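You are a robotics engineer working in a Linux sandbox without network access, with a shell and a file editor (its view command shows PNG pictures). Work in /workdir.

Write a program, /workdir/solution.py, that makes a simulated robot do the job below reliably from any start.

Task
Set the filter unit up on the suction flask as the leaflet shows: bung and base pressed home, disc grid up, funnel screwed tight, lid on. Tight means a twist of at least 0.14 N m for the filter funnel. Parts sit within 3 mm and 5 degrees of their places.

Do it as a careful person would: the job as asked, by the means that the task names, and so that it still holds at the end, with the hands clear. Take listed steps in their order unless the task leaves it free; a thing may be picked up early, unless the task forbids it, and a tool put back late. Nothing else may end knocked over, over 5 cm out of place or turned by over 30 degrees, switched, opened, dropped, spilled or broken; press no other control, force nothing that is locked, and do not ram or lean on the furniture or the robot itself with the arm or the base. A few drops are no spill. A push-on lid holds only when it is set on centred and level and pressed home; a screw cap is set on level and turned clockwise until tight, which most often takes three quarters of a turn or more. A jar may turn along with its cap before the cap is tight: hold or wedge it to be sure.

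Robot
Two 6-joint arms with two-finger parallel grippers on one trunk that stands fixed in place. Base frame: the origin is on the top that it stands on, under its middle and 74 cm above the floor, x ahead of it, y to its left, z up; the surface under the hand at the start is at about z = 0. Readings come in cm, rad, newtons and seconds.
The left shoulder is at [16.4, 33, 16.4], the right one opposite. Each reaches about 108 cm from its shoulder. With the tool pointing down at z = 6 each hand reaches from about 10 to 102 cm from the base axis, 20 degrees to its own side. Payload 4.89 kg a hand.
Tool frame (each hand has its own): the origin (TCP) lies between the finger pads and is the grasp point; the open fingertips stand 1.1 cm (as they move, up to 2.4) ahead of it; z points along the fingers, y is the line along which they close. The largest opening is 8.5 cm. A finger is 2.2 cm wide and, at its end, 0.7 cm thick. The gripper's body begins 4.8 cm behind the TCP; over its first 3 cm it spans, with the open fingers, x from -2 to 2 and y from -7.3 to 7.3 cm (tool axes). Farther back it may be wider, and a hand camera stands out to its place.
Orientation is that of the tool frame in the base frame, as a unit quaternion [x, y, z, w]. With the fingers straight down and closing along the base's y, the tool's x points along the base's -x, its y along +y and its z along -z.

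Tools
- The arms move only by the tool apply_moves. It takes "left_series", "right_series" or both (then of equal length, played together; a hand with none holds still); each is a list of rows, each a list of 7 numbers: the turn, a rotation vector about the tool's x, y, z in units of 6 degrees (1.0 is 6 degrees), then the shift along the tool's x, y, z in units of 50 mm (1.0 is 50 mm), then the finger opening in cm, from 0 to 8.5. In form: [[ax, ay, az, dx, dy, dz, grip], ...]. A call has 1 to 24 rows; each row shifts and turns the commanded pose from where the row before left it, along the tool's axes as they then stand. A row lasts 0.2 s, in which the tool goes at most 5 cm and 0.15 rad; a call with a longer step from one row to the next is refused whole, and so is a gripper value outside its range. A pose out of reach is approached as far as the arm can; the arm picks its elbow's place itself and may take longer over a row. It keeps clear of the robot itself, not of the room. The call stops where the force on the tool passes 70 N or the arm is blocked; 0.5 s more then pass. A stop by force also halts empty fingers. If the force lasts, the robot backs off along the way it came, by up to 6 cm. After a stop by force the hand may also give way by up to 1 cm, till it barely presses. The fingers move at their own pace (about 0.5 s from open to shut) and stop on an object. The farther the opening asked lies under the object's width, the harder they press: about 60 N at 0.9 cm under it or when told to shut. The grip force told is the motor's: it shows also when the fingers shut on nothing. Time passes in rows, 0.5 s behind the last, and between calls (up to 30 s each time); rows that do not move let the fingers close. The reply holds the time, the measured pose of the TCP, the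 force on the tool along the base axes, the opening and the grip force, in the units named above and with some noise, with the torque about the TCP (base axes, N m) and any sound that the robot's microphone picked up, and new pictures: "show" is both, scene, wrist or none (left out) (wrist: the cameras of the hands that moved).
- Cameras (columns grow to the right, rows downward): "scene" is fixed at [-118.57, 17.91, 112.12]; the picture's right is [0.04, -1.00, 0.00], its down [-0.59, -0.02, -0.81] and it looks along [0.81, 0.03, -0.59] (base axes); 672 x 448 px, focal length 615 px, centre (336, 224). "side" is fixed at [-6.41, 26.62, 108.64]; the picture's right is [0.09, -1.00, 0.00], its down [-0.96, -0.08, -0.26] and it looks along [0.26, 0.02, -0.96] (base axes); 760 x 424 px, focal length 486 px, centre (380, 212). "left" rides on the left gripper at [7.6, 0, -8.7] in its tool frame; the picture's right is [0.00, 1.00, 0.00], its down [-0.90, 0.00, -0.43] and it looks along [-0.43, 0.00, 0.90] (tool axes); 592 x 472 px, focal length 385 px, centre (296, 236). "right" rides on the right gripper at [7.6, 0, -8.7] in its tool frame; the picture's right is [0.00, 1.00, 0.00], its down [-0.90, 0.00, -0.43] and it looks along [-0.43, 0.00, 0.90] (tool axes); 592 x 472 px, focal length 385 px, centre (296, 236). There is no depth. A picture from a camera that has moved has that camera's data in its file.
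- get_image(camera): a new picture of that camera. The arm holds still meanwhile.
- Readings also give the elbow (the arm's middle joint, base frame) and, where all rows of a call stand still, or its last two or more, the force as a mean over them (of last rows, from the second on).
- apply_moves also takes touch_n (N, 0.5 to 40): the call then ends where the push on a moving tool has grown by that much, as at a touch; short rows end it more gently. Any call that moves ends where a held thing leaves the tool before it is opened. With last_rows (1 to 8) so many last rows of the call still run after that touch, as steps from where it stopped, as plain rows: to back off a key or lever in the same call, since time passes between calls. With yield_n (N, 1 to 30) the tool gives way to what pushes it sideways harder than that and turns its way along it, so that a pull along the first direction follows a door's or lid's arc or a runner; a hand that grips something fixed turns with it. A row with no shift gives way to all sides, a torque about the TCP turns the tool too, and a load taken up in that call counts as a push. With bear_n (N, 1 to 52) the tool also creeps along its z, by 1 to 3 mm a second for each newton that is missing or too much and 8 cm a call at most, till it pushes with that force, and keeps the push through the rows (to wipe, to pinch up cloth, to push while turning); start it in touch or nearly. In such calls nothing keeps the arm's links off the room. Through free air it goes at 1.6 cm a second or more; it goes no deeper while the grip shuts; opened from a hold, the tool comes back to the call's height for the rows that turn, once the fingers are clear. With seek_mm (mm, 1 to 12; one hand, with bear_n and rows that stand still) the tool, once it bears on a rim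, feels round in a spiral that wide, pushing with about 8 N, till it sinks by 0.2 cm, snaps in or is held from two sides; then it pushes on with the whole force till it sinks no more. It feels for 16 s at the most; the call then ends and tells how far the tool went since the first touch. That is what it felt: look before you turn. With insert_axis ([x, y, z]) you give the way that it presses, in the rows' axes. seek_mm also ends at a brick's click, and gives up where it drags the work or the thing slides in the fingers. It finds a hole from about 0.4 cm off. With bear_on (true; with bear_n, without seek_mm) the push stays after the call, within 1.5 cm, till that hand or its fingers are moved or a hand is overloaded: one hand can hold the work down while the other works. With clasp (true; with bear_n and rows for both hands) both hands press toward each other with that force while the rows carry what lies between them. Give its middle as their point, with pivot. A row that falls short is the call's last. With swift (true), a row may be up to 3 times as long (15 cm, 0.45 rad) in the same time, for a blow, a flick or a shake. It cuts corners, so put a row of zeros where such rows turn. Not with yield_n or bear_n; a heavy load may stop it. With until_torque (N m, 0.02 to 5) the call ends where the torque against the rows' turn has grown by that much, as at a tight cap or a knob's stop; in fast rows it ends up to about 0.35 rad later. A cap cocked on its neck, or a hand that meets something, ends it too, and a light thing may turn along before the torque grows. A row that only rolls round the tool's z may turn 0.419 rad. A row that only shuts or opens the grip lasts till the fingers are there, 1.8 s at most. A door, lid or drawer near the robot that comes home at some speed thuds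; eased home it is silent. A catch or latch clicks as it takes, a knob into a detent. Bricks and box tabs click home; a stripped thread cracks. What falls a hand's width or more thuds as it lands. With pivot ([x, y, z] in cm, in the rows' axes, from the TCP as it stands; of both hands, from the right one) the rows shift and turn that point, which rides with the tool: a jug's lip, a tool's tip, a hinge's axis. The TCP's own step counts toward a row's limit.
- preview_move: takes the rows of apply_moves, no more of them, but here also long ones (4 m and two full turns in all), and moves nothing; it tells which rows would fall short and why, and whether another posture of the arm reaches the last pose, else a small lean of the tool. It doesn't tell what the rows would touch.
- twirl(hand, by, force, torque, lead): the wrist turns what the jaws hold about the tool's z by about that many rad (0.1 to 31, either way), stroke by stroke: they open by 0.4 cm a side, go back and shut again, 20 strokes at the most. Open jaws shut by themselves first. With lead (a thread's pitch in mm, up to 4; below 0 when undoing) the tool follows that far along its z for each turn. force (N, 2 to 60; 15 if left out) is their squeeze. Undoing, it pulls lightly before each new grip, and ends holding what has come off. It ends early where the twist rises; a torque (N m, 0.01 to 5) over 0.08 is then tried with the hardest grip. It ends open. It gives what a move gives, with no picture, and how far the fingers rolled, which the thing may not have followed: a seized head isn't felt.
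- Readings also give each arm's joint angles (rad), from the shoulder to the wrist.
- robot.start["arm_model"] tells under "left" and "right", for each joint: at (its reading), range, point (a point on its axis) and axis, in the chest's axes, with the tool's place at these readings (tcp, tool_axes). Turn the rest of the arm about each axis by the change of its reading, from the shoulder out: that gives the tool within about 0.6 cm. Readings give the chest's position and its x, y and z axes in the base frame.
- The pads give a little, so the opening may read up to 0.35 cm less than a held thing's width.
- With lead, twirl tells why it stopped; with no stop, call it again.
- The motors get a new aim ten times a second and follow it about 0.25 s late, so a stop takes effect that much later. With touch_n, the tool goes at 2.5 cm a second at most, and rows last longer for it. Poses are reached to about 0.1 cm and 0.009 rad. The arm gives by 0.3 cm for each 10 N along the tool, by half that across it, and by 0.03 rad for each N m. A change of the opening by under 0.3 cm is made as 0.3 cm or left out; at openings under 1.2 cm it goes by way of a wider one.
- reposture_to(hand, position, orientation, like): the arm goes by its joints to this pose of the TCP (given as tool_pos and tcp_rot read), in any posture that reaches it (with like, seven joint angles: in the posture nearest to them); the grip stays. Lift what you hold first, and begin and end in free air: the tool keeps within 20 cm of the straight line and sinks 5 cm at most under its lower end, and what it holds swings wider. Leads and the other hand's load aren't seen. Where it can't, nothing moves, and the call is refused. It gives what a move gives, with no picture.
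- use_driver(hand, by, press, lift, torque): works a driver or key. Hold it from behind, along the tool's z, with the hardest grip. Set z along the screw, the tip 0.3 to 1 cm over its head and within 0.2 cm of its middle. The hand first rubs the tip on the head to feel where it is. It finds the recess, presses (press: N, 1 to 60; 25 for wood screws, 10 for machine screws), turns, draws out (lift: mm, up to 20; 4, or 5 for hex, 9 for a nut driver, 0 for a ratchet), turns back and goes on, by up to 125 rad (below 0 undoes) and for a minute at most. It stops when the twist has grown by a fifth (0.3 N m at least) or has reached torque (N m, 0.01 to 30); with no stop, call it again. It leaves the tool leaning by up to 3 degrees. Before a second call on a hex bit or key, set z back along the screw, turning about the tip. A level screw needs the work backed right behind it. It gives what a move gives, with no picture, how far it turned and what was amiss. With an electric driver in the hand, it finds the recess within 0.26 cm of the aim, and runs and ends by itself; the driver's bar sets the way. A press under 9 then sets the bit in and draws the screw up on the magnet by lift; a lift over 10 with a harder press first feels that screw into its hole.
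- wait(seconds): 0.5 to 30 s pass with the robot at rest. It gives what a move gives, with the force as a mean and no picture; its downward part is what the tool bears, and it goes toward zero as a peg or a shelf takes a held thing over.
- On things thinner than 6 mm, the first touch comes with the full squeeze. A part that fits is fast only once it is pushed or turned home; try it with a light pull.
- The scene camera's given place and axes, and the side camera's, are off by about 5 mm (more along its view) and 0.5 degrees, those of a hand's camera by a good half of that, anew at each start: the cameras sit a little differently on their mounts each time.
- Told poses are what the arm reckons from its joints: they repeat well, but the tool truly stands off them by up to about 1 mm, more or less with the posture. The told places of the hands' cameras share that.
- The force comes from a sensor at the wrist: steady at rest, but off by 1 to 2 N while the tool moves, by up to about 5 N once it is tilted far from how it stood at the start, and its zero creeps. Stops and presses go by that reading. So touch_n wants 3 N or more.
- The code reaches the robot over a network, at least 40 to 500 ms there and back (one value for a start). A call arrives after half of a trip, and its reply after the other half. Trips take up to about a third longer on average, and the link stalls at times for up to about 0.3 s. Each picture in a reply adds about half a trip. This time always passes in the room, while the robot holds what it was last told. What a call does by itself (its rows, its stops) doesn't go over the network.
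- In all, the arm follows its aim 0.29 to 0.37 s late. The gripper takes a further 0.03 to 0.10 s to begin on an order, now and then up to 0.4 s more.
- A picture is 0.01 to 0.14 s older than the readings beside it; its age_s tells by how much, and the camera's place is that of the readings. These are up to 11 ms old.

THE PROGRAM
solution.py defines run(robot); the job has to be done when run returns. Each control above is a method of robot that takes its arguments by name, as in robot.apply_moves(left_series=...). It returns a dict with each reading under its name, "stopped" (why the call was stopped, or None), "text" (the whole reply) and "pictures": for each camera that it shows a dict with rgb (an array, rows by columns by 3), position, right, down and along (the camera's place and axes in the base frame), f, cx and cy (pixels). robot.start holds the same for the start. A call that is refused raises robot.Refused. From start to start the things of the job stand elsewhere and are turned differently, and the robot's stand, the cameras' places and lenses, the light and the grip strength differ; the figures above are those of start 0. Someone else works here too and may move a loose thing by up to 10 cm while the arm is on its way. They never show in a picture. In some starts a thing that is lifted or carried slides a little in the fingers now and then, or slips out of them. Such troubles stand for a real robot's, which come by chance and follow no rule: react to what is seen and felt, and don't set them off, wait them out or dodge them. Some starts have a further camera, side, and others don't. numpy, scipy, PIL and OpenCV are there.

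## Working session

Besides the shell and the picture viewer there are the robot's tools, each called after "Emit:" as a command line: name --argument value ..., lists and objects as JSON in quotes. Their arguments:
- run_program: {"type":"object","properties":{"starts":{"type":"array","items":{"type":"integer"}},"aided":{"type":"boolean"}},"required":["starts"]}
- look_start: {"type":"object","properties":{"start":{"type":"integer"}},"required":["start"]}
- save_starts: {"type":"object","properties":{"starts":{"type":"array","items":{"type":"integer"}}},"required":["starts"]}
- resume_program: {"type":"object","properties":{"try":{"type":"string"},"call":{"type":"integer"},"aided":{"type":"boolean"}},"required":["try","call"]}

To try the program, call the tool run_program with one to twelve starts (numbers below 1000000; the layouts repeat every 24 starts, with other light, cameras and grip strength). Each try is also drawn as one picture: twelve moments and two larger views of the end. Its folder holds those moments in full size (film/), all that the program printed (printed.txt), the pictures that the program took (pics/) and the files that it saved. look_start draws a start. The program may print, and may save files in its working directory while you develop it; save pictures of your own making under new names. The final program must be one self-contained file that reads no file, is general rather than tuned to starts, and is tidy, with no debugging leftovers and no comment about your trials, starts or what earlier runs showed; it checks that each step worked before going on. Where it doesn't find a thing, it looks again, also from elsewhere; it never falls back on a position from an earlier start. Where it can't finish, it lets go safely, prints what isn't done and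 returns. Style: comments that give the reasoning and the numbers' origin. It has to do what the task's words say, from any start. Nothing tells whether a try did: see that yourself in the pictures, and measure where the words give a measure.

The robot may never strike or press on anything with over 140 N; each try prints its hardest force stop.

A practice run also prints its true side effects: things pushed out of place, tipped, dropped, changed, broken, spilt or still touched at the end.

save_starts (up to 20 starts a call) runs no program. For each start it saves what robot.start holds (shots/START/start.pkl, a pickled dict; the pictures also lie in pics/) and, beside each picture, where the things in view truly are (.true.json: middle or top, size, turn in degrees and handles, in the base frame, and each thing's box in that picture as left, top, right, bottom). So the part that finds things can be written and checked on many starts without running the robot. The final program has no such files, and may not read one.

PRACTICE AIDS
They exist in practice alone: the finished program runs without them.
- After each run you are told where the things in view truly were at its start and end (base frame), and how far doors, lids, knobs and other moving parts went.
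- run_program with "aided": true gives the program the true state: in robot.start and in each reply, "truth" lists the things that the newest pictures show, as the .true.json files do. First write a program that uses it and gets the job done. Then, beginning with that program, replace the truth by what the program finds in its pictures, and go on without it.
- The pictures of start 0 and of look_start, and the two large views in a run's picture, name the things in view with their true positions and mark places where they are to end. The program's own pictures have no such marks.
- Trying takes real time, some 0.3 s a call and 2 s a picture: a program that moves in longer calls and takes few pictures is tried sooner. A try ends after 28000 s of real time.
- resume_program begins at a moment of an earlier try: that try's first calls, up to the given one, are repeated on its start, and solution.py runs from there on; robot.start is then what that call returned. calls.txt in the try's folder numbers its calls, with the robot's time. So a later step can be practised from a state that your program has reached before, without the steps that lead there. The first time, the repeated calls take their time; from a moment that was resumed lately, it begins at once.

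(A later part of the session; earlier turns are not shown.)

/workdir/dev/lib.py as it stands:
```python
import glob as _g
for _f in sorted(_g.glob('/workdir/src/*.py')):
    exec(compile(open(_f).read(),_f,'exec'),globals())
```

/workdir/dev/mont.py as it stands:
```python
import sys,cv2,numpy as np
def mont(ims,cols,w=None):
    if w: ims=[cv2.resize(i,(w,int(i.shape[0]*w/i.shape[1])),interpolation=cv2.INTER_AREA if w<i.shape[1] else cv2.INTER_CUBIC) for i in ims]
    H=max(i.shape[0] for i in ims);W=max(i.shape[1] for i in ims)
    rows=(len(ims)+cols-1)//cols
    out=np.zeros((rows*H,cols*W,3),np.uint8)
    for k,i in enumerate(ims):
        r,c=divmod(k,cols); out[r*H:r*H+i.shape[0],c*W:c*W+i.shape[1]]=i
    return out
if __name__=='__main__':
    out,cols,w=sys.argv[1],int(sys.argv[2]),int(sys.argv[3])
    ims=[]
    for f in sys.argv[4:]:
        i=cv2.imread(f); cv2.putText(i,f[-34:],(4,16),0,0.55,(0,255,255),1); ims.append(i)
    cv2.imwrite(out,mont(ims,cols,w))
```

```bash
cd /workdir && cat dev/t_disc.py && cd dev && python3 t_disc.py 1016,23.9,-28.8 1017,39.0,-26.7 1018,34.8,-25.6 1019,49.8,-53.8 1020,30.2,-20.1 1021,37.2,-44.3 1022,20.4,14.3 1023,26.4,22.8
```

```text
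# for each run: the hand picture that shows the seated disc best
import sys,glob,json,cv2,numpy as np
from mont import mont
ims=[]
for a in sys.argv[1:]:
    run,x,y=a.split(','); p=np.array([float(x),float(y),16.3]); best=(-1,None)
    for f in sorted(glob.glob(f'/workdir/runs/*_start{run}/pics/*.json'))[-40:]:
        if not f.endswith(('left.json','right.json')): continue
        c=json.load(open(f)); d=p-c['position']; z=d@c['along']
        if not 8<z<35: continue
        u,v=int(c['cx']+c['f']*(d@c['right'])/z),int(c['cy']+c['f']*(d@c['down'])/z); r=int(c['f']*4/z)
        im=cv2.imread(f[:-4]+'png')
        if not(r<u<592-r and r<v<472-r): continue
        im=cv2.resize(im[v-r:v+r,u-r:u+r],(200,200),interpolation=cv2.INTER_CUBIC); m=im[70:130,70:130]
        h=cv2.cvtColor(im,cv2.COLOR_BGR2HSV); orange=((h[...,0]<30)&(h[...,1]>100)).mean()
        s=np.median(np.abs(cv2.Laplacian(m.min(2).astype(np.float32),-1,ksize=5)))*(orange>.05)
        if s>best[0]: best=s,im
    cv2.putText(best[1],run,(3,15),0,.5,(0,0,255)); ims.append(best[1])
cv2.imwrite('/workdir/v/discs.png',mont(ims,8))
```

View /workdir/v/discs.png

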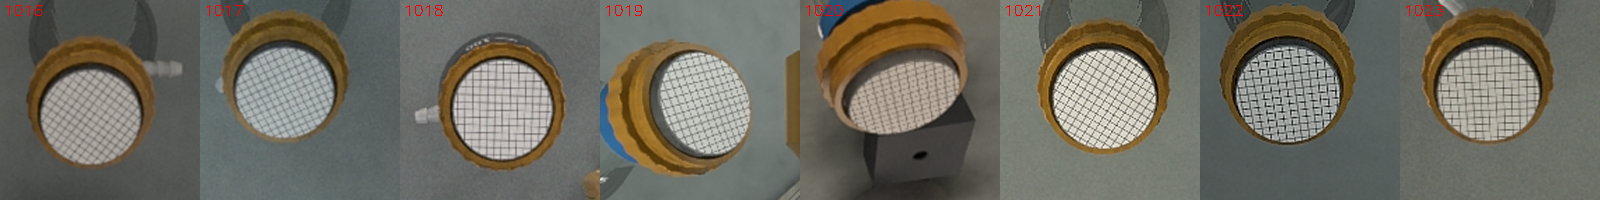

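View /workdir/runs/074_start1023/film.png

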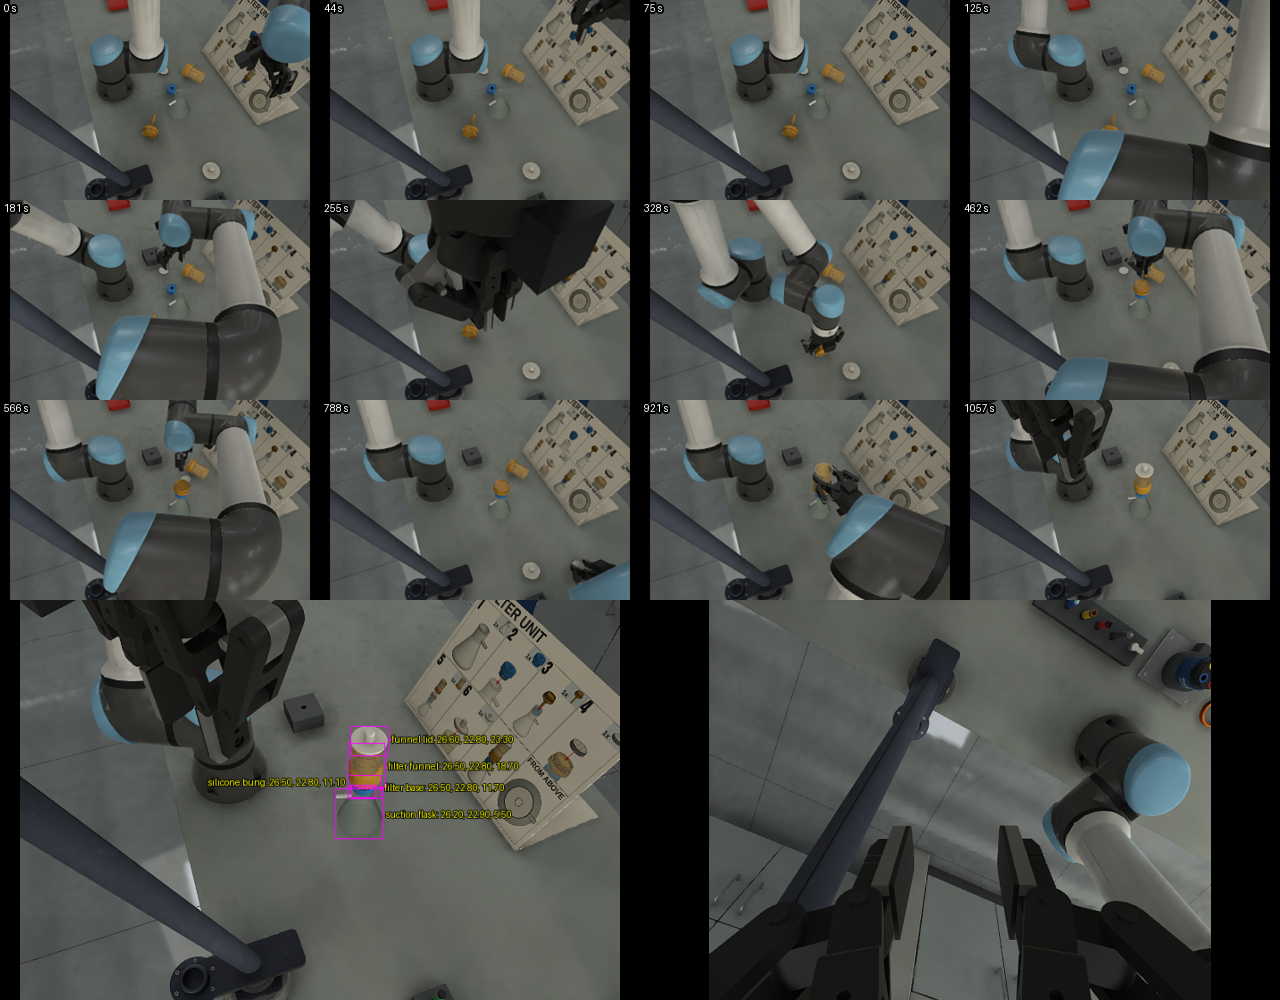

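```bash
cd /workdir && ls runs/074_start1023 && grep -n -i -E "torque|twirl" runs/074_start1023/calls.txt | cut -c1-300 | tail -12; tail -3 runs/074_start1023/calls.txt | cut -c1-300; grep -n -i -E "TIGHT|until_torque" solution.py
```

```text
calls.txt
film
film.png
pics
printed.txt
solution.py
429 1050.2 s get_image
430 1055.8 s apply_moves
431 1057.3 s apply_moves
425:    def no_tighter(self, joints, now, room):
549:    if not space.no_tighter(goal, start, -0.5).all():
1558:    free = space.no_tighter(postures, now, room)
1633:            if space.no_tighter(triple, route.start, 0.0).all() and route.free(route.start, route.goal):
1994:REGRASP = 8.0       # the cost of a change of grip; an unhandy hold or a tight corner costs 1 to 3
2213:TIGHT = 0.22        # N m: the 0.14 asked for, with a margin for the sensor's noise
2570:    def screw_tight(self, part):
2589:                               bear_n=push, until_torque=TIGHT)
2601:        raise Setback("it does not come tight")
2660:            self.screw_tight(part)
```

Emit:
run_program --starts '[1024,1025,1026,1027,1028,1029,1030,1031]'

```text
start 1024: the program ran to its end; ended at 563 s after 308 calls; force stops 0; side effects: none; picture: runs/075_start1024/film.png
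truly, at the start (base frame, cm): suction flask middle [54.8, 21.4, 5.5], turned -94.0 degrees; filter disc middle [38.4, 36.9, 0.5], turned 116.0 degrees; funnel lid middle [72.1, 25.6, 1.3], turned 118.0 degrees; silicone bung middle [47.1, 40.0, 1.4], turned 21.0 degrees; filter base middle [40.3, 46.4, 2.8], turned -74.0 degrees; filter funnel middle [63.9, 35.9, 2.8], turned -41.0 degrees; filter leaflet middle [37.5, 71.9, 13.3], turned 54.0 degrees
truly, at the end (base frame, cm): suction flask middle [55.2, 21.2, 5.5], turned -107.0 degrees; filter disc middle [55.2, 21.4, 15.9], turned 61.0 degrees; funnel lid middle [55.3, 21.4, 23.3], turned 102.0 degrees; silicone bung middle [55.2, 21.4, 11.1], turned -12.0 degrees; filter base middle [55.2, 21.4, 11.7], turned 53.0 degrees; filter funnel middle [55.2, 21.4, 18.7], turned 125.0 degrees
The filter unit is set up.

start 1025: the program ran to its end; ended at 841 s after 362 calls; force stops 1, the hardest at 91 N; side effects: none; picture: runs/075_start1025/film.png
truly, at the start (base frame, cm): suction flask middle [19.5, -26.9, 5.5], turned 23.0 degrees; filter disc middle [35.4, -41.2, 0.5], turned 131.0 degrees; funnel lid middle [41.3, -18.6, 1.3], turned -93.0 degrees; silicone bung middle [27.3, -50.0, 1.4], turned 68.0 degrees; filter base middle [28.7, -13.9, 2.8], turned 5.0 degrees; filter funnel middle [50.0, -40.2, 2.8], turned -124.0 degrees; filter leaflet middle [47.0, 1.6, 13.3], turned -40.0 degrees; stem holder middle [13.1, -13.1, 1.8], turned -45.0 degrees
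truly, at the end (base frame, cm): suction flask middle [24.2, -27.3, 5.5], turned 0.0 degrees; filter disc middle [24.0, -27.3, 15.9], turned 142.0 degrees; funnel lid middle [24.0, -27.4, 23.3], turned -106.0 degrees; silicone bung middle [24.0, -27.3, 11.1], turned 64.0 degrees; filter base middle [24.0, -27.3, 11.7], turned 64.0 degrees; filter funnel middle [24.0, -27.3, 18.7], turned 169.0 degrees
Trouble with the bung: it slipped out of the fingers.
Trouble with the bung: no hand can take it where it lies.
The filter unit is set up.

start 1026: the program ran to its end; ended at 576 s after 306 calls; force stops 0; side effects: none; picture: runs/075_start1026/film.png
truly, at the start (base frame, cm): suction flask middle [32.0, -31.2, 5.5], turned -74.0 degrees; filter disc middle [36.7, -16.3, 0.5], turned 21.0 degrees; funnel lid middle [14.7, -21.8, 1.3], turned -13.0 degrees; silicone bung middle [26.2, -49.8, 1.4], turned -50.0 degrees; filter base middle [24.0, -8.1, 2.8], turned -175.0 degrees; filter funnel middle [49.6, -34.3, 2.8], turned -102.0 degrees; filter leaflet middle [52.3, -5.1, 13.3], turned -50.0 degrees; green oxygen sensor middle [54.2, -55.6, 4.3], turned -45.0 degrees; blue acidity sensor middle [56.7, -58.1, 4.3], turned -45.0 degrees; yellow turbidity sensor middle [59.3, -60.7, 4.3], turned -45.0 degrees
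truly, at the end (base frame, cm): suction flask middle [32.1, -31.4, 5.5], turned -77.0 degrees; filter disc middle [32.1, -31.1, 15.9], turned -23.0 degrees; funnel lid middle [31.9, -31.1, 23.3], turned 18.0 degrees; silicone bung middle [32.0, -31.1, 11.1], turned -88.0 degrees; filter base middle [32.0, -31.1, 11.7], turned 60.0 degrees; filter funnel middle [32.0, -31.1, 18.7], turned 105.0 degrees
Trouble with the bung: the fingers did not get hold of it.
The filter unit is set up.

start 1027: the program ran to its end; ended at 611 s after 303 calls; force stops 0; side effects: none; picture: runs/075_start1027/film.png
truly, at the start (base frame, cm): suction flask middle [51.6, -51.1, 5.5], turned -179.0 degrees; filter disc middle [71.7, -34.5, 0.5], turned -79.0 degrees; funnel lid middle [25.5, -22.8, 1.3], turned 61.0 degrees; silicone bung middle [45.3, -12.6, 1.4], turned 11.0 degrees; filter base middle [62.4, -29.9, 2.8], turned 179.0 degrees; filter funnel middle [40.8, -34.8, 2.8], turned 165.0 degrees; filter leaflet middle [32.9, -61.4, 13.3], turned 133.0 degrees; green oxygen sensor middle [23.6, -8.1, 4.3], turned 135.0 degrees; blue acidity sensor middle [21.1, -5.5, 4.3], turned 135.0 degrees; yellow turbidity sensor middle [18.5, -3.0, 4.3], turned 135.0 degrees; red conductivity sensor middle [16.0, -0.4, 4.3], turned 135.0 degrees; sensor holder middle [17.0, -1.4, 2.5], turned 135.0 degrees; wiper shaft middle [13.4, 2.1, 5.5], turned 135.0 degrees; stem holder middle [68.2, -54.1, 1.8], turned 135.0 degrees
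truly, at the end (base frame, cm): suction flask middle [52.0, -50.9, 5.5], turned 138.0 degrees; filter disc middle [52.3, -51.1, 15.9], turned -127.0 degrees; funnel lid middle [52.3, -51.0, 23.3], turned -164.0 degrees; silicone bung middle [52.2, -51.1, 11.1], turned 172.0 degrees; filter base middle [52.2, -51.1, 11.7], turned -24.0 degrees; filter funnel middle [52.2, -51.1, 18.7], turned -142.0 degrees
The filter unit is set up.

start 1028: the program ran to its end; ended at 747 s after 351 calls; force stops 0; side effects: none; picture: runs/075_start1028/film.png
truly, at the start (base frame, cm): suction flask middle [62.6, 25.6, 5.5], turned 54.0 degrees; filter disc middle [60.0, 37.8, 0.5], turned -69.0 degrees; funnel lid middle [75.8, 52.9, 1.3], turned -11.0 degrees; silicone bung middle [76.4, 39.5, 1.4], turned 77.0 degrees; filter base middle [42.7, 36.9, 2.8], turned -86.0 degrees; filter funnel middle [49.4, 44.2, 2.8], turned 139.0 degrees; filter leaflet middle [32.3, 62.7, 13.3], turned 42.0 degrees; stem holder middle [37.8, 23.7, 1.8], turned 45.0 degrees
truly, at the end (base frame, cm): suction flask middle [62.8, 25.3, 5.5], turned 23.0 degrees; filter disc middle [62.6, 25.2, 15.9], turned -135.0 degrees; funnel lid middle [62.7, 25.3, 23.3], turned -28.0 degrees; silicone bung middle [62.6, 25.3, 11.1], turned 23.0 degrees; filter base middle [62.6, 25.3, 11.7], turned 46.0 degrees; filter funnel middle [62.6, 25.3, 18.7], turned 77.0 degrees
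Trouble with the funnel: it slipped out of the fingers.
Trouble with the lid: it slipped out of the fingers.
The filter unit is set up.

start 1029: the program ran to its end; ended at 768 s after 337 calls; force stops 0; side effects: none; picture: runs/075_start1029/film.png
truly, at the start (base frame, cm): suction flask middle [35.0, -23.3, 5.5], turned 4.0 degrees; filter disc middle [24.4, -31.3, 0.5], turned 134.0 degrees; funnel lid middle [37.9, -37.4, 1.3], turned -33.0 degrees; silicone bung middle [28.6, -14.8, 1.4], turned 51.0 degrees; filter base middle [17.1, -35.4, 2.8], turned 140.0 degrees; filter funnel middle [40.9, -53.6, 2.8], turned 100.0 degrees; filter leaflet middle [48.3, -0.8, 13.3], turned -41.0 degrees
truly, at the end (base frame, cm): suction flask middle [35.2, -23.3, 5.5], turned -29.0 degrees; filter disc middle [35.0, -23.2, 15.9], turned 15.0 degrees; funnel lid middle [34.9, -23.2, 23.3], turned -4.0 degrees; silicone bung middle [35.0, -23.2, 11.1], turned 1.0 degrees; filter base middle [35.0, -23.2, 11.7], turned -48.0 degrees; filter funnel middle [35.0, -23.2, 18.7], turned 76.0 degrees
The filter unit is set up.

start 1030: the program ran to its end; ended at 854 s after 375 calls; force stops 0; side effects: none; picture: runs/075_start1030/film.png
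truly, at the start (base frame, cm): suction flask middle [32.5, -29.6, 5.5], turned -165.0 degrees; filter disc middle [14.0, -29.6, 0.5], turned 80.0 degrees; funnel lid middle [29.0, -48.0, 1.3], turned 23.0 degrees; silicone bung middle [14.0, -19.1, 1.4], turned 126.0 degrees; filter base middle [26.6, -6.2, 2.8], turned 160.0 degrees; filter funnel middle [49.3, -35.0, 2.8], turned -140.0 degrees; filter leaflet middle [50.1, -2.2, 13.3], turned -55.0 degrees; green oxygen sensor middle [54.2, -55.6, 4.3], turned -45.0 degrees; blue acidity sensor middle [56.7, -58.1, 4.3], turned -45.0 degrees; yellow turbidity sensor middle [59.3, -60.7, 4.3], turned -45.0 degrees; red conductivity sensor middle [61.8, -63.2, 4.3], turned -45.0 degrees; wiper shaft middle [64.4, -65.7, 5.5], turned -45.0 degrees; sensor holder middle [60.8, -62.2, 2.5], turned -45.0 degrees; wiper brush middle [67.7, -69.0, 4.0], turned -45.0 degrees
truly, at the end (base frame, cm): suction flask middle [32.7, -29.2, 5.5], turned -177.0 degrees; filter disc middle [32.9, -29.1, 15.9], turned 87.0 degrees; funnel lid middle [32.9, -29.2, 23.3], turned -177.0 degrees; silicone bung middle [32.9, -29.2, 11.1], turned 105.0 degrees; filter base middle [32.9, -29.2, 11.7], turned 37.0 degrees; filter funnel middle [32.9, -29.2, 18.7], turned 84.0 degrees
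Trouble with the funnel: it slipped out of the fingers.
The filter unit is set up.

start 1031: the program ran to its end; ended at 608 s after 317 calls; force stops 0; side effects: none; picture: runs/075_start1031/film.png
truly, at the start (base frame, cm): suction flask middle [38.7, -33.3, 5.5], turned -107.0 degrees; filter disc middle [40.3, -50.9, 0.5], turned -42.0 degrees; funnel lid middle [49.5, -42.7, 1.3], turned 125.0 degrees; silicone bung middle [59.5, -42.8, 1.4], turned -47.0 degrees; filter base middle [20.5, -44.3, 2.8], turned -150.0 degrees; filter funnel middle [46.6, -59.8, 2.8], turned -168.0 degrees; filter leaflet middle [43.4, -7.5, 13.3], turned -47.0 degrees; green oxygen sensor middle [57.7, -66.2, 4.3], turned -45.0 degrees; blue acidity sensor middle [60.3, -68.7, 4.3], turned -45.0 degrees; yellow turbidity sensor middle [62.8, -71.3, 4.3], turned -45.0 degrees
truly, at the end (base frame, cm): suction flask middle [39.2, -33.3, 5.5], turned -148.0 degrees; filter disc middle [39.4, -33.2, 15.9], turned -55.0 degrees; funnel lid middle [39.4, -33.2, 23.3], turned 141.0 degrees; silicone bung middle [39.4, -33.2, 11.1], turned -93.0 degrees; filter base middle [39.4, -33.2, 11.7], turned -156.0 degrees; filter funnel middle [39.4, -33.2, 18.7], turned 26.0 degrees
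The filter unit is set up.
```

```bash
cd /workdir && cd dev && python3 t_disc.py 1024,55.2,21.4 1025,24.0,-27.3 1026,32.1,-31.1 1027,52.3,-51.1 1028,62.6,25.2 1029,35.0,-23.2 1030,32.9,-29.1 1031,39.4,-33.2; cd ..; sed -n 2565,2725p solution.py
```

```text
        proud = tips[:, 2].min() - face - seat.home
        self.let_go(hand)
        if proud > (0.3 if rig.snaps else 0.15):
            raise Setback(f"it still stands {10 * proud:.0f} mm proud")

    def screw_tight(self, part):
        """Turns the funnel clockwise, stroke by stroke, till it has twice withstood the twist."""
        place, rig = self.place, self.rig
        ways = sorted(self.over(part, [TWIST]), key=lambda way: way.joints[5])
        # The longest run of neighbouring ways is the arc through which the hand can roll.
        breaks = np.flatnonzero(np.diff([way.joints[5] for way in ways]) > 0.3) + 1
        arc = [ways[k] for k in max(np.split(np.arange(len(ways)), breaks), key=len)]
        hand, sweep = arc[0].hand, arc[-1].joints[5] - arc[0].joints[5]
        if sweep < 0.5:
            raise Setback("no hand has room to turn it")
        way = self.go_to([arc[0] if hand == "right" else arc[-1]])
        self.expect_seated(part, [place.look(hand)])
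        place.note(part, shift(flat(apply(place.poses[part], 6 * Z)) + SEATS[part].loose * Z))
        self.grip(way, part)
        rows, withstood, most = int(sweep / (18 * DEG)) + 1, False, self.screwed + 2 * THREAD
        while self.screwed < most:
            # Pushing down wedges the stack against the bench; harder, once that is found to turn along.
            roll, push = rig.joints(hand)[5], 25.0 if self.screwed < THREAD + 2 else PRESS
            stopped = rig.send(hand, [np.eye(4)] * 3 + [turn(sweep / rows * Z)] * rows,
                               bear_n=push, until_torque=TIGHT)
            stroke = abs(rig.joints(hand)[5] - roll)
            self.screwed += stroke
            rig.rest(hand, 6, bear_n=1.0)
            if "torque" not in stopped if stopped else stroke < sweep / 3:
                raise Setback(stopped or "the hand cannot turn there")
            if stopped and withstood and stroke < 1.2:
                return self.let_go(hand)
            withstood = bool(stopped)
            rig.set_grip(hand, way.hold.width + PLAY)
            rig.send(hand, [turn(-stroke / rows * Z)] * rows + [np.eye(4)])
            rig.set_grip(hand, way.hold.width - SQUEEZE)
        raise Setback("it does not come tight")

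    # Checking

    def look_at_seat(self, part):
        return self.place.look_closely(self.seat_of(part), 22.0)

    def inspect(self, part, views):
        """Measures how a part sits on the stack. Tells whether it shows there at all."""
        place, before = self.place, self.place.poses[part]
        # One view alone tells little of the height. The part may have sunk in since it was let go.
        sunk = 0.1 if len(views) == 1 else 0.3
        guesses = [before, shift(flat(part.middle(before)) + SEATS[part].loose * Z)]
        fit = max((refit(part.solid, guess, shift(part.middle(guess)), [0.15, 0.15, sunk / 2, 0.03, 0.03, 0],
                         [0.6, 0.6, sunk, 0.1, 0.1, 0], views, place.neighbours(part)) for guess in guesses),
                  key=lambda fit: fit.support)
        if merit(part, fit) < 0.8 * CONVINCING[part]:
            place.lose(part)
            return False
        place.note(part, fit.pose)
        return True

    def seated(self, part):
        pose, seat = self.place.poses.get(part), SEATS[part]
        return (pose is not None and angle(pose[:3, 2], Z) < 4 * DEG
                and norm(flat(pose[:3, 3] - self.seat_of(part))) < 1.0
                and seat.home - 1 < pose[2, 3] < seat.entered + 0.1)

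    def expect_seated(self, part, views):
        if not (self.inspect(part, views) and self.seated(part)):
            if not self.place.confirm(SEATS[part].carrier, views, 0.4):
                self.place.lose(FLASK)
            raise Setback("it does not sit upright in its seat")

    # The whole

    def mount(self, part):
        place = self.place
        if place.top is None:
            place.look_round()
        for _ in range(10):
            if place.load:
                (hand, (held, _)), = place.load.items()
                if held is part:
                    self.deliver(hand, part)
                else:
                    self.check_hold(hand)
                    self.lay_down(hand, self.planner(held))
            elif part not in place.poses:
                self.planner(part)
            elif not self.seated(part):
                if part is not LID:
                    self.make_room()
                self.pick_up(self.hindrance(part) or part)
        if not self.seated(part):
            raise Setback("it did not get to its seat")
        if part in (BUNG, BASE):
            self.press_home(part)
        elif part is FUNNEL:
            self.screw_tight(part)
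        else:
            self.expect_seated(part, self.look_at_seat(part))
        place.stack.append(part)
        place.note(part, place.poses[part])

    def recover(self):
        """After a setback: gets the hands free of the work, and notes what has left the fingers."""
        place, rig = self.place, self.rig
        for hand in list(self.engaged):
            rig.rest(hand, 3)
            if hand not in place.load:
                self.let_go(hand)
                continue
            (part, hold), pose = place.load[hand], self.held_pose(hand)
            place.last_seen[part] = part.middle(pose)
            offset = pose[:3, 3] - self.seat_of(part)
            at_seat = norm(flat(offset)) < 3 and offset[2] < HOVER - 0.5
            if self.grips(hand, hold):
                if at_seat:
                    self.lift_to(hand, SEATS[part].rim + HOVER)
            elif at_seat or part.middle(pose)[2] < 8:
                self.let_go(hand)
            else:
                del place.load[hand], self.engaged[hand]

    def persevere(self, part):
        """Tells whether the part could be mounted, in a few goes."""
        self.failures.clear()
        patience = 12
        while patience > 0:
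            try:
                self.recover()
                self.mount(part)
                return True
            except self.troubles as trouble:
                print(f"Trouble with the {part.name}: {trouble}.")
                self.place.berth += 2.0 * isinstance(trouble, Blocked)
                patience -= 5 if isinstance(trouble, Missing) else 1
        return False

    def withdraw(self):
        """Puts down whatever is still held, and takes both hands clear."""
        place = self.place
        with contextlib.suppress(*self.troubles):
            self.recover()
            for hand, (part, _) in list(place.load.items()):
                self.lay_down(hand, Planner(place, part, self.failures))
        for hand in HANDS:
            with contextlib.suppress(*self.troubles):
                if hand in place.load:
                    self.rig.feel(hand, -self.rig.pose(hand)[2, 3] * Z, 0.2, TOUCH)
                    self.let_go(hand)
                place.park(hand, [place.last_seen.get(FLASK, np.zeros(3))])

    def run(self):
        done = list(itertools.takewhile(self.persevere, SEATS))
        self.withdraw()
        if len(done) < len(SEATS):
            print("Not done:", ", ".join(part.name for part in SEATS if part not in done))
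        else:
            print("The filter unit is set up.")


def run(robot):
    Job(robot).run()
```

View /workdir/v/discs.png

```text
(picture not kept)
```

```bash
cd /workdir; cat dev/stub.py; cat dev/sm.sh; wc -l dev/harness.py
```

```text
import sys; sys.path.insert(0,'/workdir/dev')
import harness
def run(robot): harness.main(robot,setbacks=12)
#!/bin/bash
# summary of runs
cd /workdir/runs
for r in "$@"; do echo "== $r"; python3 - $r <<'P'
import sys,re
L=open(sys.argv[1]+'/log.txt').read().split('\n'); miss=0; o=[]; srch=False
for l in L:
    m=re.match(r'\[(\d+) (\d+)s\]\s+(.*)',l)
    if not m: continue
    n,t,x=m.groups()
    if x.startswith('MISS'): miss+=1
    elif x.startswith('PUT'): o.append(f'{x[4:6]}@'+x.split()[-1].rstrip(']')+(f'm{miss}' if miss else '')); miss=0
    elif x.startswith('grip '): o.append(x[9:].split(' c')[0].replace('right ','r').replace('left ','l'))
    elif x.startswith('SETBACK'): o.append('SLIP' if 'Slipped' in x else f'@{n} '+x[8:110].upper())
    elif x.startswith('search'): o.append('S:'+x[7:9]); srch=True
    elif x.startswith('spot') and 'True' in x and (srch or int(n)>140): o.append(f'found{n} t'+re.search(r'tilt (\d+)',x)[1]+'/'+(re.search(r' t(\d+) z',x) or '??')[1]); srch=False
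    elif x.startswith('lose'): o.append('lose:'+x[5:7])
    elif x.startswith('CHECK'): o.append(f'@{n}')
    elif 'until_torque' in x: o.append('T' if 'torque grew' in x else 't')
    if 'heard' in x and 'thud' not in x: o.append(re.search(r"heard: ([^']*)",x)[1])
    if 'leant' in x or 'passed its' in x: o.append(f'@{n} !!'+x[x.rfind(', \'') if 'passed' in x else x.rfind('[\''):][:70])
print(' '.join(o))
P
done
133 dev/harness.py
```

```bash
cd /workdir && cat dev/harness.py; grep -v -E "get_image|apply_moves$" runs/075_start1025/calls.txt | head -20
```

```text
# dev wrapper: logs, checkpoints, resume
import sys,os; sys.path.insert(0,'/workdir/dev')
from exp import *
import lib, traceback
from t_map import draw
from mont import mont
class Spy:
    def __init__(s,robot,n=0): s.r=robot; s.start=robot.start; s.Refused=robot.Refused; s.n=n; s.T={}; s.upd(robot.start)
    def upd(s,r): s.T.update({t['name']:t for t in r.get('truth',[])})
    def __getattr__(s,k):
        f=getattr(s.r,k)
        def g(**kw):
            if DROP and k=='apply_moves' and len(kw)==1 and job.place.load:
                (h,(part,_)),=job.place.load.items(); rows=kw.get(h+'_series')
                if rows and DROP.get(part.name) and np.any(np.array(rows)[:,:6]):
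                    n=DROP[part.name]; DROP[part.name]=max(0,n-len(rows))
                    if n<=len(rows):
                        rows=[list(x) for x in rows[:n+1]]; g0=rows[0][6]
                        for x in rows[max(0,n-2):]: x[6]=min(8.5,g0+2.0)
                        s.n+=2; f(**{h+'_series':rows}); r=dict(f(**{h+'_series':[[0]*6+[g0]]*3})); s.upd(r)
                        r['stopped']='the held thing left the tool'; log('DROPPED left the tool [\'',part.name,r[h+'_tool_pos']); return r
            s.n+=1; r=f(**kw); s.upd(r)
            if 'left_joint angles' in r: print(s.n,k,r['left_joint angles'],r['right_joint angles'],r['left_opening'],r['right_opening'],file=open('joints.txt','a'))
            if k!='get_image':
                h='left' if 'left_series' in kw else 'right'; opt={a:b for a,b in kw.items() if 'series' not in a}
                extra=[l for l in r['text'].split('\n') if not l.startswith(('left_','right_','chest','time','left joints','right joints'))]
                rows=kw.get(h+'_series',[[0]*7])
                if opt or extra or (not np.any(np.array(rows)[:,:6]) and r[h+'_gripper_force']>2): log(f"  {h[0]} {opt} n{len(rows)} g{rows[-1][6]:.1f}",r[h+'_tool_pos'],'F',r[h+'_force'],'M',r[h+'_moment'],'op',r[h+'_opening'],r[h+'_gripper_force'],[e.replace('the force on the tool changed by as much as was asked','TOUCH').split('; the commanded')[0].replace('stopped in row','st').replace(f' ({h} hand)','')[:170] for e in extra] or '')
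            return r
        return g
spy=None; t0=time.time(); fitn=[0]
def log(*a):
    with open('log.txt','a') as f: print(f'[{spy.n} {time.time()-t0:.0f}s]',*a,file=f)
def true(part):
    t=spy.T.get(NAMES[part.name]); return f"TRUE {t['centre']} y{t['yaw']} t{t['tilt']} z{t['foot_top_z'][0]}" if t else ''
def say(part,P): return f"{part.middle(P)} tilt {angle(P[:3,2],Z)/DEG:.1f} z {P[2,3]:.2f}"
def short(a):
    if isinstance(a,Part): return a.name
    if isinstance(a,str): return a
    if isinstance(a,Way): return f"way({a.hand} {np.arctan2(-a.hold.tool[0,2],-a.hold.tool[2,2])/DEG:.0f} c{a.cost:.1f})"
    return ''
def trace(cls,name):
    f=getattr(cls,name)
    def g(self,*a,**k):
        log(name,*[x for x in map(short,a) if x]); return f(self,*a,**k)
    setattr(cls,name,g)
lastfit=[]
def save_fit(tag,fit):
    pickle.dump((fit.pose,fit.views),open(f'fit_{spy.n:04d}_{tag}.pkl','wb'))
    try: cv2.imwrite(f'fit_{spy.n:04d}_{tag}.jpg',mont([cv2.resize(draw(v,[fit],2,30),(330,330)) for v in fit.views[-3:]],3))
    except Exception as e: log('nodraw',e)
def instrument():
    View.__getstate__=lambda s:{k:v for k,v in s.__dict__.items() if k not in('edges','colours')}
    Rig.__getstate__=lambda s:{k:({a:b for a,b in v.items() if a!='pictures'} if k=='readings' else v) for k,v in s.__dict__.items() if k!='robot'}
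    Job.__getstate__=lambda s:{k:v for k,v in s.__dict__.items() if k!='troubles'}
    fi=Fit.__init__
    def init(s,*a,**k): fi(s,*a,**k); lastfit[:]=lastfit[-3:]+[s]
    Fit.__init__=init
    for n in 'pick_up grip deliver lay_down set_on press_home screw_tight let_go locate withdraw set_aside shove'.split(): trace(Job,n)
    for n in 'search lose'.split(): trace(Workplace,n)
    def after(cls,name,fn):
        f=getattr(cls,name)
        def g(self,*a,**k):
            r=None
            try: r=f(self,*a,**k); return r
            finally: fn(self,r,*a)
        setattr(cls,name,g)
    def conf(s,r,part,views,*a):
        f=lastfit[-1]; log('confirm',part.name,r,len(views),'m%.2f s%.2f n%d'%(getattr(f,'merit',-1),f.support,f.count),say(part,f.pose),true(part)); save_fit('c'+part.name,f)
    after(Workplace,'confirm',conf)
    def insp(s,r,part,views,*a):
        f=min(lastfit[-3:],key=lambda f:unlikeness(f.pose,s.place.poses.get(part,lastfit[-1].pose))); log('inspect',r,part.name,len(views),'s%.2f n%d'%(f.support,f.count),say(part,f.pose),true(part)); save_fit('i'+part.name,f)
    after(Job,'inspect',insp)
    def hold(s,r,hand):
        view=lastfit[-1].views[0]; part,h=s.place.load[view.name]; f=min(lastfit[-3:],key=lambda f:norm((f.pose-view.tool@inv(h.tool)).ravel()))
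        log('hold',part.name,['%.2f'%x.support for x in lastfit[-3:] if x.views[0] is view],f.count,f.offset*f.spread*[1,1,1,57,57,57],say(part,f.pose),true(part)); save_fit('h'+part.name,f)
    after(Job,'check_hold',hold)
    after(Groping,'missed',lambda s,r,o:log('    MISS',o,'z %.2f'%job.held_pose(*job.place.load)[2,3],'next',s.best()))
    lg=Job.let_go
    def let_go(s,hand):
        if hand in s.place.load: log('    PUT',s.place.load[hand][0].name,s.held_pose(hand)[:3,3]-flat(s.place.last_seen[FLASK]))
        return lg(s,hand)
    Job.let_go=let_go
    after(Workplace,'accept',lambda s,r,part,views,*a:log('spot',part.name,r,len(views),say(part,s.poses[part]) if r else '',true(part)))
    after(Survey,'cover',lambda s,r,*a:pickle.dump((s.views,[s.rig.latest[c] for c in s.rig.fixed_cameras],dict(spy.T)),open(f'sv_{spy.n}.pkl','wb')))
    sg=lib.sightings
    def sight(part,*a,**k):
        F=sorted(sg(part,*a,**k),key=lambda f:-f.merit); log('  sightings',[(round(f.merit,2),*map(int,part.middle(f.pose)[:2]),int(angle(f.pose[:3,2],Z)/DEG)) for f in F[:3]]); return F
    lib.sightings=sight
    def checkpoint(s,*a): pickle.dump(s,open(f'ck_{spy.n}.pkl','wb')); log('CHECKPOINT')
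    m=Job.mount
    def mount(s,part):
        if part in s.place.stack: return
        if part.name==STOP[0]: checkpoint(s); raise SystemExit
        checkpoint(s)
        try: return m(s,part)
        except Exception as e:
            log('SETBACK',repr(e)); STOP[1]-=1
            if STOP[1]<0: print('too many',repr(e)); traceback.print_exc(file=open('log.txt','a')); raise SystemExit
            raise
    Job.mount=mount
STOP=[None,3]; DROP={}
def relink(job):
    Hold.askew=False
    N={p.name:p for p in PARTS}
    def fix(x):
        if isinstance(x,Part): return N[x.name]
        if type(x) is dict: return {fix(k):fix(v) for k,v in x.items()}
        if type(x) in(list,tuple,set): return type(x)(fix(v) for v in x)
        return x
    for o in job,job.place: o.__dict__.update(fix(o.__dict__))
    job.place.__dict__.setdefault('mapped_without',{BASE:1}); job.place.__dict__.setdefault('handled',set(PARTS[1:len(job.place.stack)+1])); [job.place.__dict__.setdefault(k,np.zeros(GRID_SIZE[:2],bool)) for k in('bare','cluttered')]; job.place.bench.__dict__.setdefault('origins',np.zeros(len(job.place.bench.points))); job.place.bench.__dict__.setdefault('stations',1); job.place.__dict__.setdefault('dead_ends',{h:[] for h in HANDS})
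def first_sight(job,run):
    o=job.rig.__dict__.pop('open_handed',None)
    if o: job.rig.picture_sum={h:sum(v.rgb.astype(np.float32) for v in o[h]) for h in o}; job.rig.picture_count={h:len(o[h]) for h in o}
    import glob,re
    if job.place.bare.any() or job.place.top is None: return
    n=sorted(int(re.search(r'ck_(\d+)',f)[1]) for f in glob.glob(f'/workdir/runs/{run}/ck_*'))[1]
    j=pickle.load(open(f'/workdir/runs/{run}/ck_{n}.pkl','rb')); relink(j)
    V=[v for h in HANDS for v in j.rig.open_handed[h][2::3]]
    r=roughness(V); t=((r>ROUGH)|(j.place.bench.measured()>2))&(distance_to_cylinders(PLACES+Z,j.place.obstacles()+MAST)>3); job.place.cluttered=ndimage.grey_closing(t,7); job.place.bare=(r>0)&~job.place.cluttered
def main(robot,resume=None,stop=None,setbacks=3,drop=()):
    global spy,t0,job
    np.set_printoptions(legacy='1.25'); t0=time.time()
    STOP[:]=stop,setbacks; rng=np.random.default_rng(int(np.sum(robot.start['pictures']['scene']['rgb'])) if robot.start.get('pictures',{}).get('scene') else 0); DROP.update({p:int(rng.integers(7,28)) for p in drop})
    if not hasattr(Job,'_i'): instrument(); Job._i=1
    try:
        if resume:
            spy=Spy(robot,resume[1]); job=pickle.load(open(f'/workdir/runs/{resume[0]}/ck_{resume[1]}.pkl','rb')); job.rig.robot=spy; relink(job); first_sight(job,resume[0]); job.troubles=(Setback,robot.Refused)
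        else: spy=Spy(robot); job=Job(spy)
        job.run()
    except SystemExit: pass
    print('stack',len(job.place.stack),'calls',spy.n,'real',round(time.time()-t0),'cpu',round(time.process_time()),'MB',__import__('resource').getrusage(0).ru_maxrss//1024)
```

```bash
cd /workdir
cp dev/stub.py solution.py
```

```text
(no output)
```

Emit:
run_program --starts '[1025,1018,1013,1015]' --aided true

```text
start 1025: the program ran to its end; ended at 782 s after 325 calls; force stops 0; side effects: none; picture: runs/076_start1025/film.png
truly, at the start (base frame, cm): suction flask middle [19.5, -26.9, 5.5], turned 23.0 degrees; filter disc middle [35.4, -41.2, 0.5], turned 131.0 degrees; funnel lid middle [41.3, -18.6, 1.3], turned -93.0 degrees; silicone bung middle [27.3, -50.0, 1.4], turned 68.0 degrees; filter base middle [28.7, -13.9, 2.8], turned 5.0 degrees; filter funnel middle [50.0, -40.2, 2.8], turned -124.0 degrees; filter leaflet middle [47.0, 1.6, 13.3], turned -40.0 degrees; stem holder middle [13.1, -13.1, 1.8], turned -45.0 degrees
truly, at the end (base frame, cm): suction flask middle [20.0, -26.8, 5.5], turned 4.0 degrees; filter disc middle [19.8, -26.8, 15.9], turned -67.0 degrees; funnel lid middle [19.9, -26.9, 23.3], turned -108.0 degrees; silicone bung middle [19.8, -26.9, 11.1], turned 76.0 degrees; filter base middle [19.8, -26.9, 11.7], turned 78.0 degrees; filter funnel middle [19.8, -26.9, 18.7], turned -108.0 degrees
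Trouble with the disc: it slipped out of the fingers.
The filter unit is set up.
stack 6 calls 325 real 915 cpu 167 MB 332

start 1018: the program ran to its end; ended at 1097 s after 560 calls; force stops 1, the hardest at 73 N; side effects: none; picture: runs/076_start1018/film.png
truly, at the start (base frame, cm): suction flask middle [33.8, -25.5, 5.5], turned 101.0 degrees; filter disc middle [18.9, -46.8, 0.5], turned -43.0 degrees; funnel lid middle [39.4, -56.1, 1.3], turned -169.0 degrees; silicone bung middle [12.3, -30.8, 1.4], turned -78.0 degrees; filter base middle [22.0, -13.0, 2.8], turned -52.0 degrees; filter funnel middle [25.7, -34.9, 2.8], turned 15.0 degrees
truly, at the end (base frame, cm): suction flask middle [34.3, -25.6, 5.5], turned 89.0 degrees; filter disc middle [34.2, -25.9, 15.9], turned 108.0 degrees; funnel lid middle [34.2, -25.9, 23.3], turned -53.0 degrees; silicone bung middle [34.2, -25.9, 11.1], turned -31.0 degrees; filter base middle [34.2, -25.9, 11.7], turned -100.0 degrees; filter funnel middle [34.2, -25.9, 18.7], turned 82.0 degrees
The filter unit is set up.
stack 6 calls 560 real 1331 cpu 242 MB 379

start 1013: the program ran to its end; ended at 920 s after 473 calls; force stops 1, the hardest at 70 N; side effects: none; picture: runs/076_start1013/film.png
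truly, at the start (base frame, cm): suction flask middle [51.9, -53.0, 5.5], turned -25.0 degrees; filter disc middle [66.7, -26.6, 0.5], turned 110.0 degrees; funnel lid middle [26.0, -25.4, 1.3], turned -165.0 degrees; silicone bung middle [41.1, -21.3, 1.4], turned -152.0 degrees; filter base middle [58.1, -39.1, 2.8], turned 55.0 degrees; filter funnel middle [32.4, -34.6, 2.8], turned 44.0 degrees; green oxygen sensor middle [23.6, -8.1, 4.3], turned 135.0 degrees; blue acidity sensor middle [21.1, -5.5, 4.3], turned 135.0 degrees; yellow turbidity sensor middle [18.5, -3.0, 4.3], turned 135.0 degrees; filter leaflet middle [32.7, -60.5, 13.3], turned 132.0 degrees; red conductivity sensor middle [16.0, -0.4, 4.3], turned 135.0 degrees; wiper shaft middle [13.4, 2.1, 5.5], turned 135.0 degrees; sensor holder middle [17.0, -1.4, 2.5], turned 135.0 degrees; wiper brush middle [10.1, 5.4, 4.0], turned 135.0 degrees
truly, at the end (base frame, cm): suction flask middle [52.2, -53.1, 5.5], turned -40.0 degrees; filter disc middle [52.0, -53.0, 15.9], turned 32.0 degrees; funnel lid middle [52.1, -53.0, 23.3], turned 112.0 degrees; silicone bung middle [52.0, -53.0, 11.1], turned 25.0 degrees; filter base middle [52.0, -53.0, 11.7], turned -125.0 degrees; filter funnel middle [52.0, -53.0, 18.7], turned -100.0 degrees
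Trouble with the disc: it slipped out of the fingers.
Trouble with the lid: it slipped out of the fingers.
Trouble with the lid: it slipped out of the fingers.
The filter unit is set up.
stack 6 calls 473 real 1151 cpu 216 MB 363

start 1015: the program ran to its end; ended at 583 s after 305 calls; force stops 0; side effects: none; picture: runs/076_start1015/film.png
truly, at the start (base frame, cm): suction flask middle [37.5, -35.9, 5.5], turned 121.0 degrees; filter disc middle [71.3, -41.8, 0.5], turned 89.0 degrees; funnel lid middle [51.9, -15.2, 1.3], turned 151.0 degrees; silicone bung middle [57.7, -23.2, 1.4], turned -166.0 degrees; filter base middle [55.9, -52.0, 2.8], turned -108.0 degrees; filter funnel middle [41.9, -49.4, 2.8], turned 24.0 degrees; filter leaflet middle [30.6, -69.0, 13.3], turned 133.0 degrees; green oxygen sensor middle [23.6, -8.1, 4.3], turned 135.0 degrees; blue acidity sensor middle [21.1, -5.5, 4.3], turned 135.0 degrees; yellow turbidity sensor middle [18.5, -3.0, 4.3], turned 135.0 degrees; stem holder middle [68.2, -54.1, 1.8], turned 135.0 degrees; red conductivity sensor middle [16.0, -0.4, 4.3], turned 135.0 degrees; wiper shaft middle [13.4, 2.1, 5.5], turned 135.0 degrees; sensor holder middle [17.0, -1.4, 2.5], turned 135.0 degrees
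truly, at the end (base frame, cm): suction flask middle [40.9, -38.1, 5.5], turned 122.0 degrees; filter disc middle [41.0, -38.3, 15.9], turned 18.0 degrees; funnel lid middle [41.0, -38.3, 23.3], turned 150.0 degrees; silicone bung middle [41.0, -38.3, 11.1], turned -139.0 degrees; filter base middle [41.0, -38.3, 11.7], turned -114.0 degrees; filter funnel middle [41.0, -38.3, 18.7], turned 102.0 degrees
The filter unit is set up.
stack 6 calls 305 real 755 cpu 157 MB 331
```

```bash
cd /workdir && cp v/solution_073.py solution.py && dev/sm.sh 076_start1025 076_start1018 076_start1013 076_start1015; grep -h -B3 -A1 -E "passed its|leant" runs/076_start*/log.txt | cut -c1-300
```

```text
== 076_start1025
@0 r45 bu@10.14 snap @128 r75 ba@7.85 snap @173 r-30 di@ r-0 SLIP di@17.36 @212 @221 r120 fu@2.99 r45 fu@15.26 r-0 t T T @291 r-0 li@21.97
== 076_start1018
@0 found149 t90/90 found149 t0/0 found149 t0/0 S:fl found174 t0/0 S:bu found201 t0/0 r30 lose:fl S:fl found287 t0/0 bu@9.99 snap @318 r60 snap ba@7.68 @357 !!, 'st 6: the force on the tool passed its limit at 73 N (the readings  @360 r-45 di@0.09 r-0 di@15.58m3 @433 S:fu found456 t91/91 r-75 fu@2.86 r30 fu@15.24 r-0 t T T @525 r30 li@21.99
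== 076_start1013
@0 r30 bu@9.86 snap @142 lose:ba found149 t68/69 l60 snap ba@7.69 @187 !!, 'st 8: the force on the tool passed its limit at 70 N (the readings  @190 r-0 SLIP @203 S:di found224 t0/0 r-0 di@15.57m6 @298 l60 fu@15.27 r-0 t T T @349 r45 SLIP @364 S:li found385 t0/0 l45 li@0.03 r30 SLIP li@5.92 @419 S:li found440 t0/0 r30 li@21.95
== 076_start1015
@0 r-15 r15 bu@9.87 snap @135 r60 ba@7.78 snap @174 r-0 di@ @204 r90 fu@2.96 r45 fu@15.28 r-0 t T T @272 r30 li@21.97
[183 489s] inspect True base 1 s0.88 n150 [ 51.84 -52.84  11.72] tilt 0.2 z 7.62 TRUE [51.7, -52.8, 11.7] y-102.0 t0 z7.6
[185 494s]   r {'touch_n': 4.0} n23 g1.2 [51.95, -52.84, 17.86] F [-0.1, -0.3, 1.2] M [0.06, -0.02, 0.02] op 1.25 0.1 ['st 16: TOUCH']
[186 497s]   r {'bear_n': 25.0, 'insert_axis': [-0.002612778608025192, 0.0010843231282922313, 0.9999959988076448]} n6 g1.2 [51.97, -52.86, 17.84] F [-4.5, 2.3, 24.9] M [0.12, 0.24, 0.02] op 1.29 2.1 
[187 499s]   r {'bear_n': 50.0, 'insert_axis': [-0.002612778608025192, 0.0010843231282922313, 0.9999959988076448]} n10 g1.2 [51.96, -52.83, 17.85] F [-0.2, -0.3, 4.0] M [0.07, -0.02, 0.01] op 1.16 0.0 ['stops so far: 1, the hardest at 70 N', 'st 8: the force on the tool passed its limit at 70 N (the
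[188 502s]   r {'bear_n': 3.0, 'insert_axis': [-0.002612778608025192, 0.0010843231282922313, 0.9999959988076448]} n6 g1.2 [51.95, -52.84, 17.85] F [-0.1, -0.2, 3.0] M [0.08, 0.03, 0.01] op 1.19 0.0 ['stops so far: 1, the hardest at 70 N']
--
[353 810s] inspect True base 1 s0.87 n149 [ 34.07 -25.78  11.78] tilt 0.1 z 7.68 TRUE [33.9, -25.9, 11.7] y-80.0 t0 z7.6
[355 815s]   r {'touch_n': 4.0} n23 g1.2 [34.1, -25.78, 17.86] F [-0.2, -0.7, -0.3] M [0.09, -0.07, 0.0] op 1.23 0.2 ['st 14: TOUCH']
[356 817s]   r {'bear_n': 25.0, 'insert_axis': [0.0022389924533959722, 0.0017272227497626069, 0.9999960017991905]} n6 g1.2 [34.13, -25.76, 17.85] F [-7.3, -1.6, 26.9] M [0.04, 0.2, 0.0] op 1.23 1.0 
[357 820s]   r {'bear_n': 50.0, 'insert_axis': [0.0022389924533959722, 0.0017272227497626069, 0.9999960017991905]} n10 g1.2 [34.18, -25.78, 17.84] F [0.3, -1.0, 2.7] M [0.12, -0.07, -0.01] op 1.16 0.1 ['stops so far: 1, the hardest at 73 N', 'st 6: the force on the tool passed its limit at 73 N (the
[358 822s]   r {'bear_n': 3.0, 'insert_axis': [0.0022389924533959722, 0.0017272227497626069, 0.9999960017991905]} n6 g1.2 [34.19, -25.75, 17.86] F [-0.4, -2.3, 3.1] M [0.06, -0.03, -0.01] op 1.2 0.2 ['stops so far: 1, the hardest at 73 N']
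```

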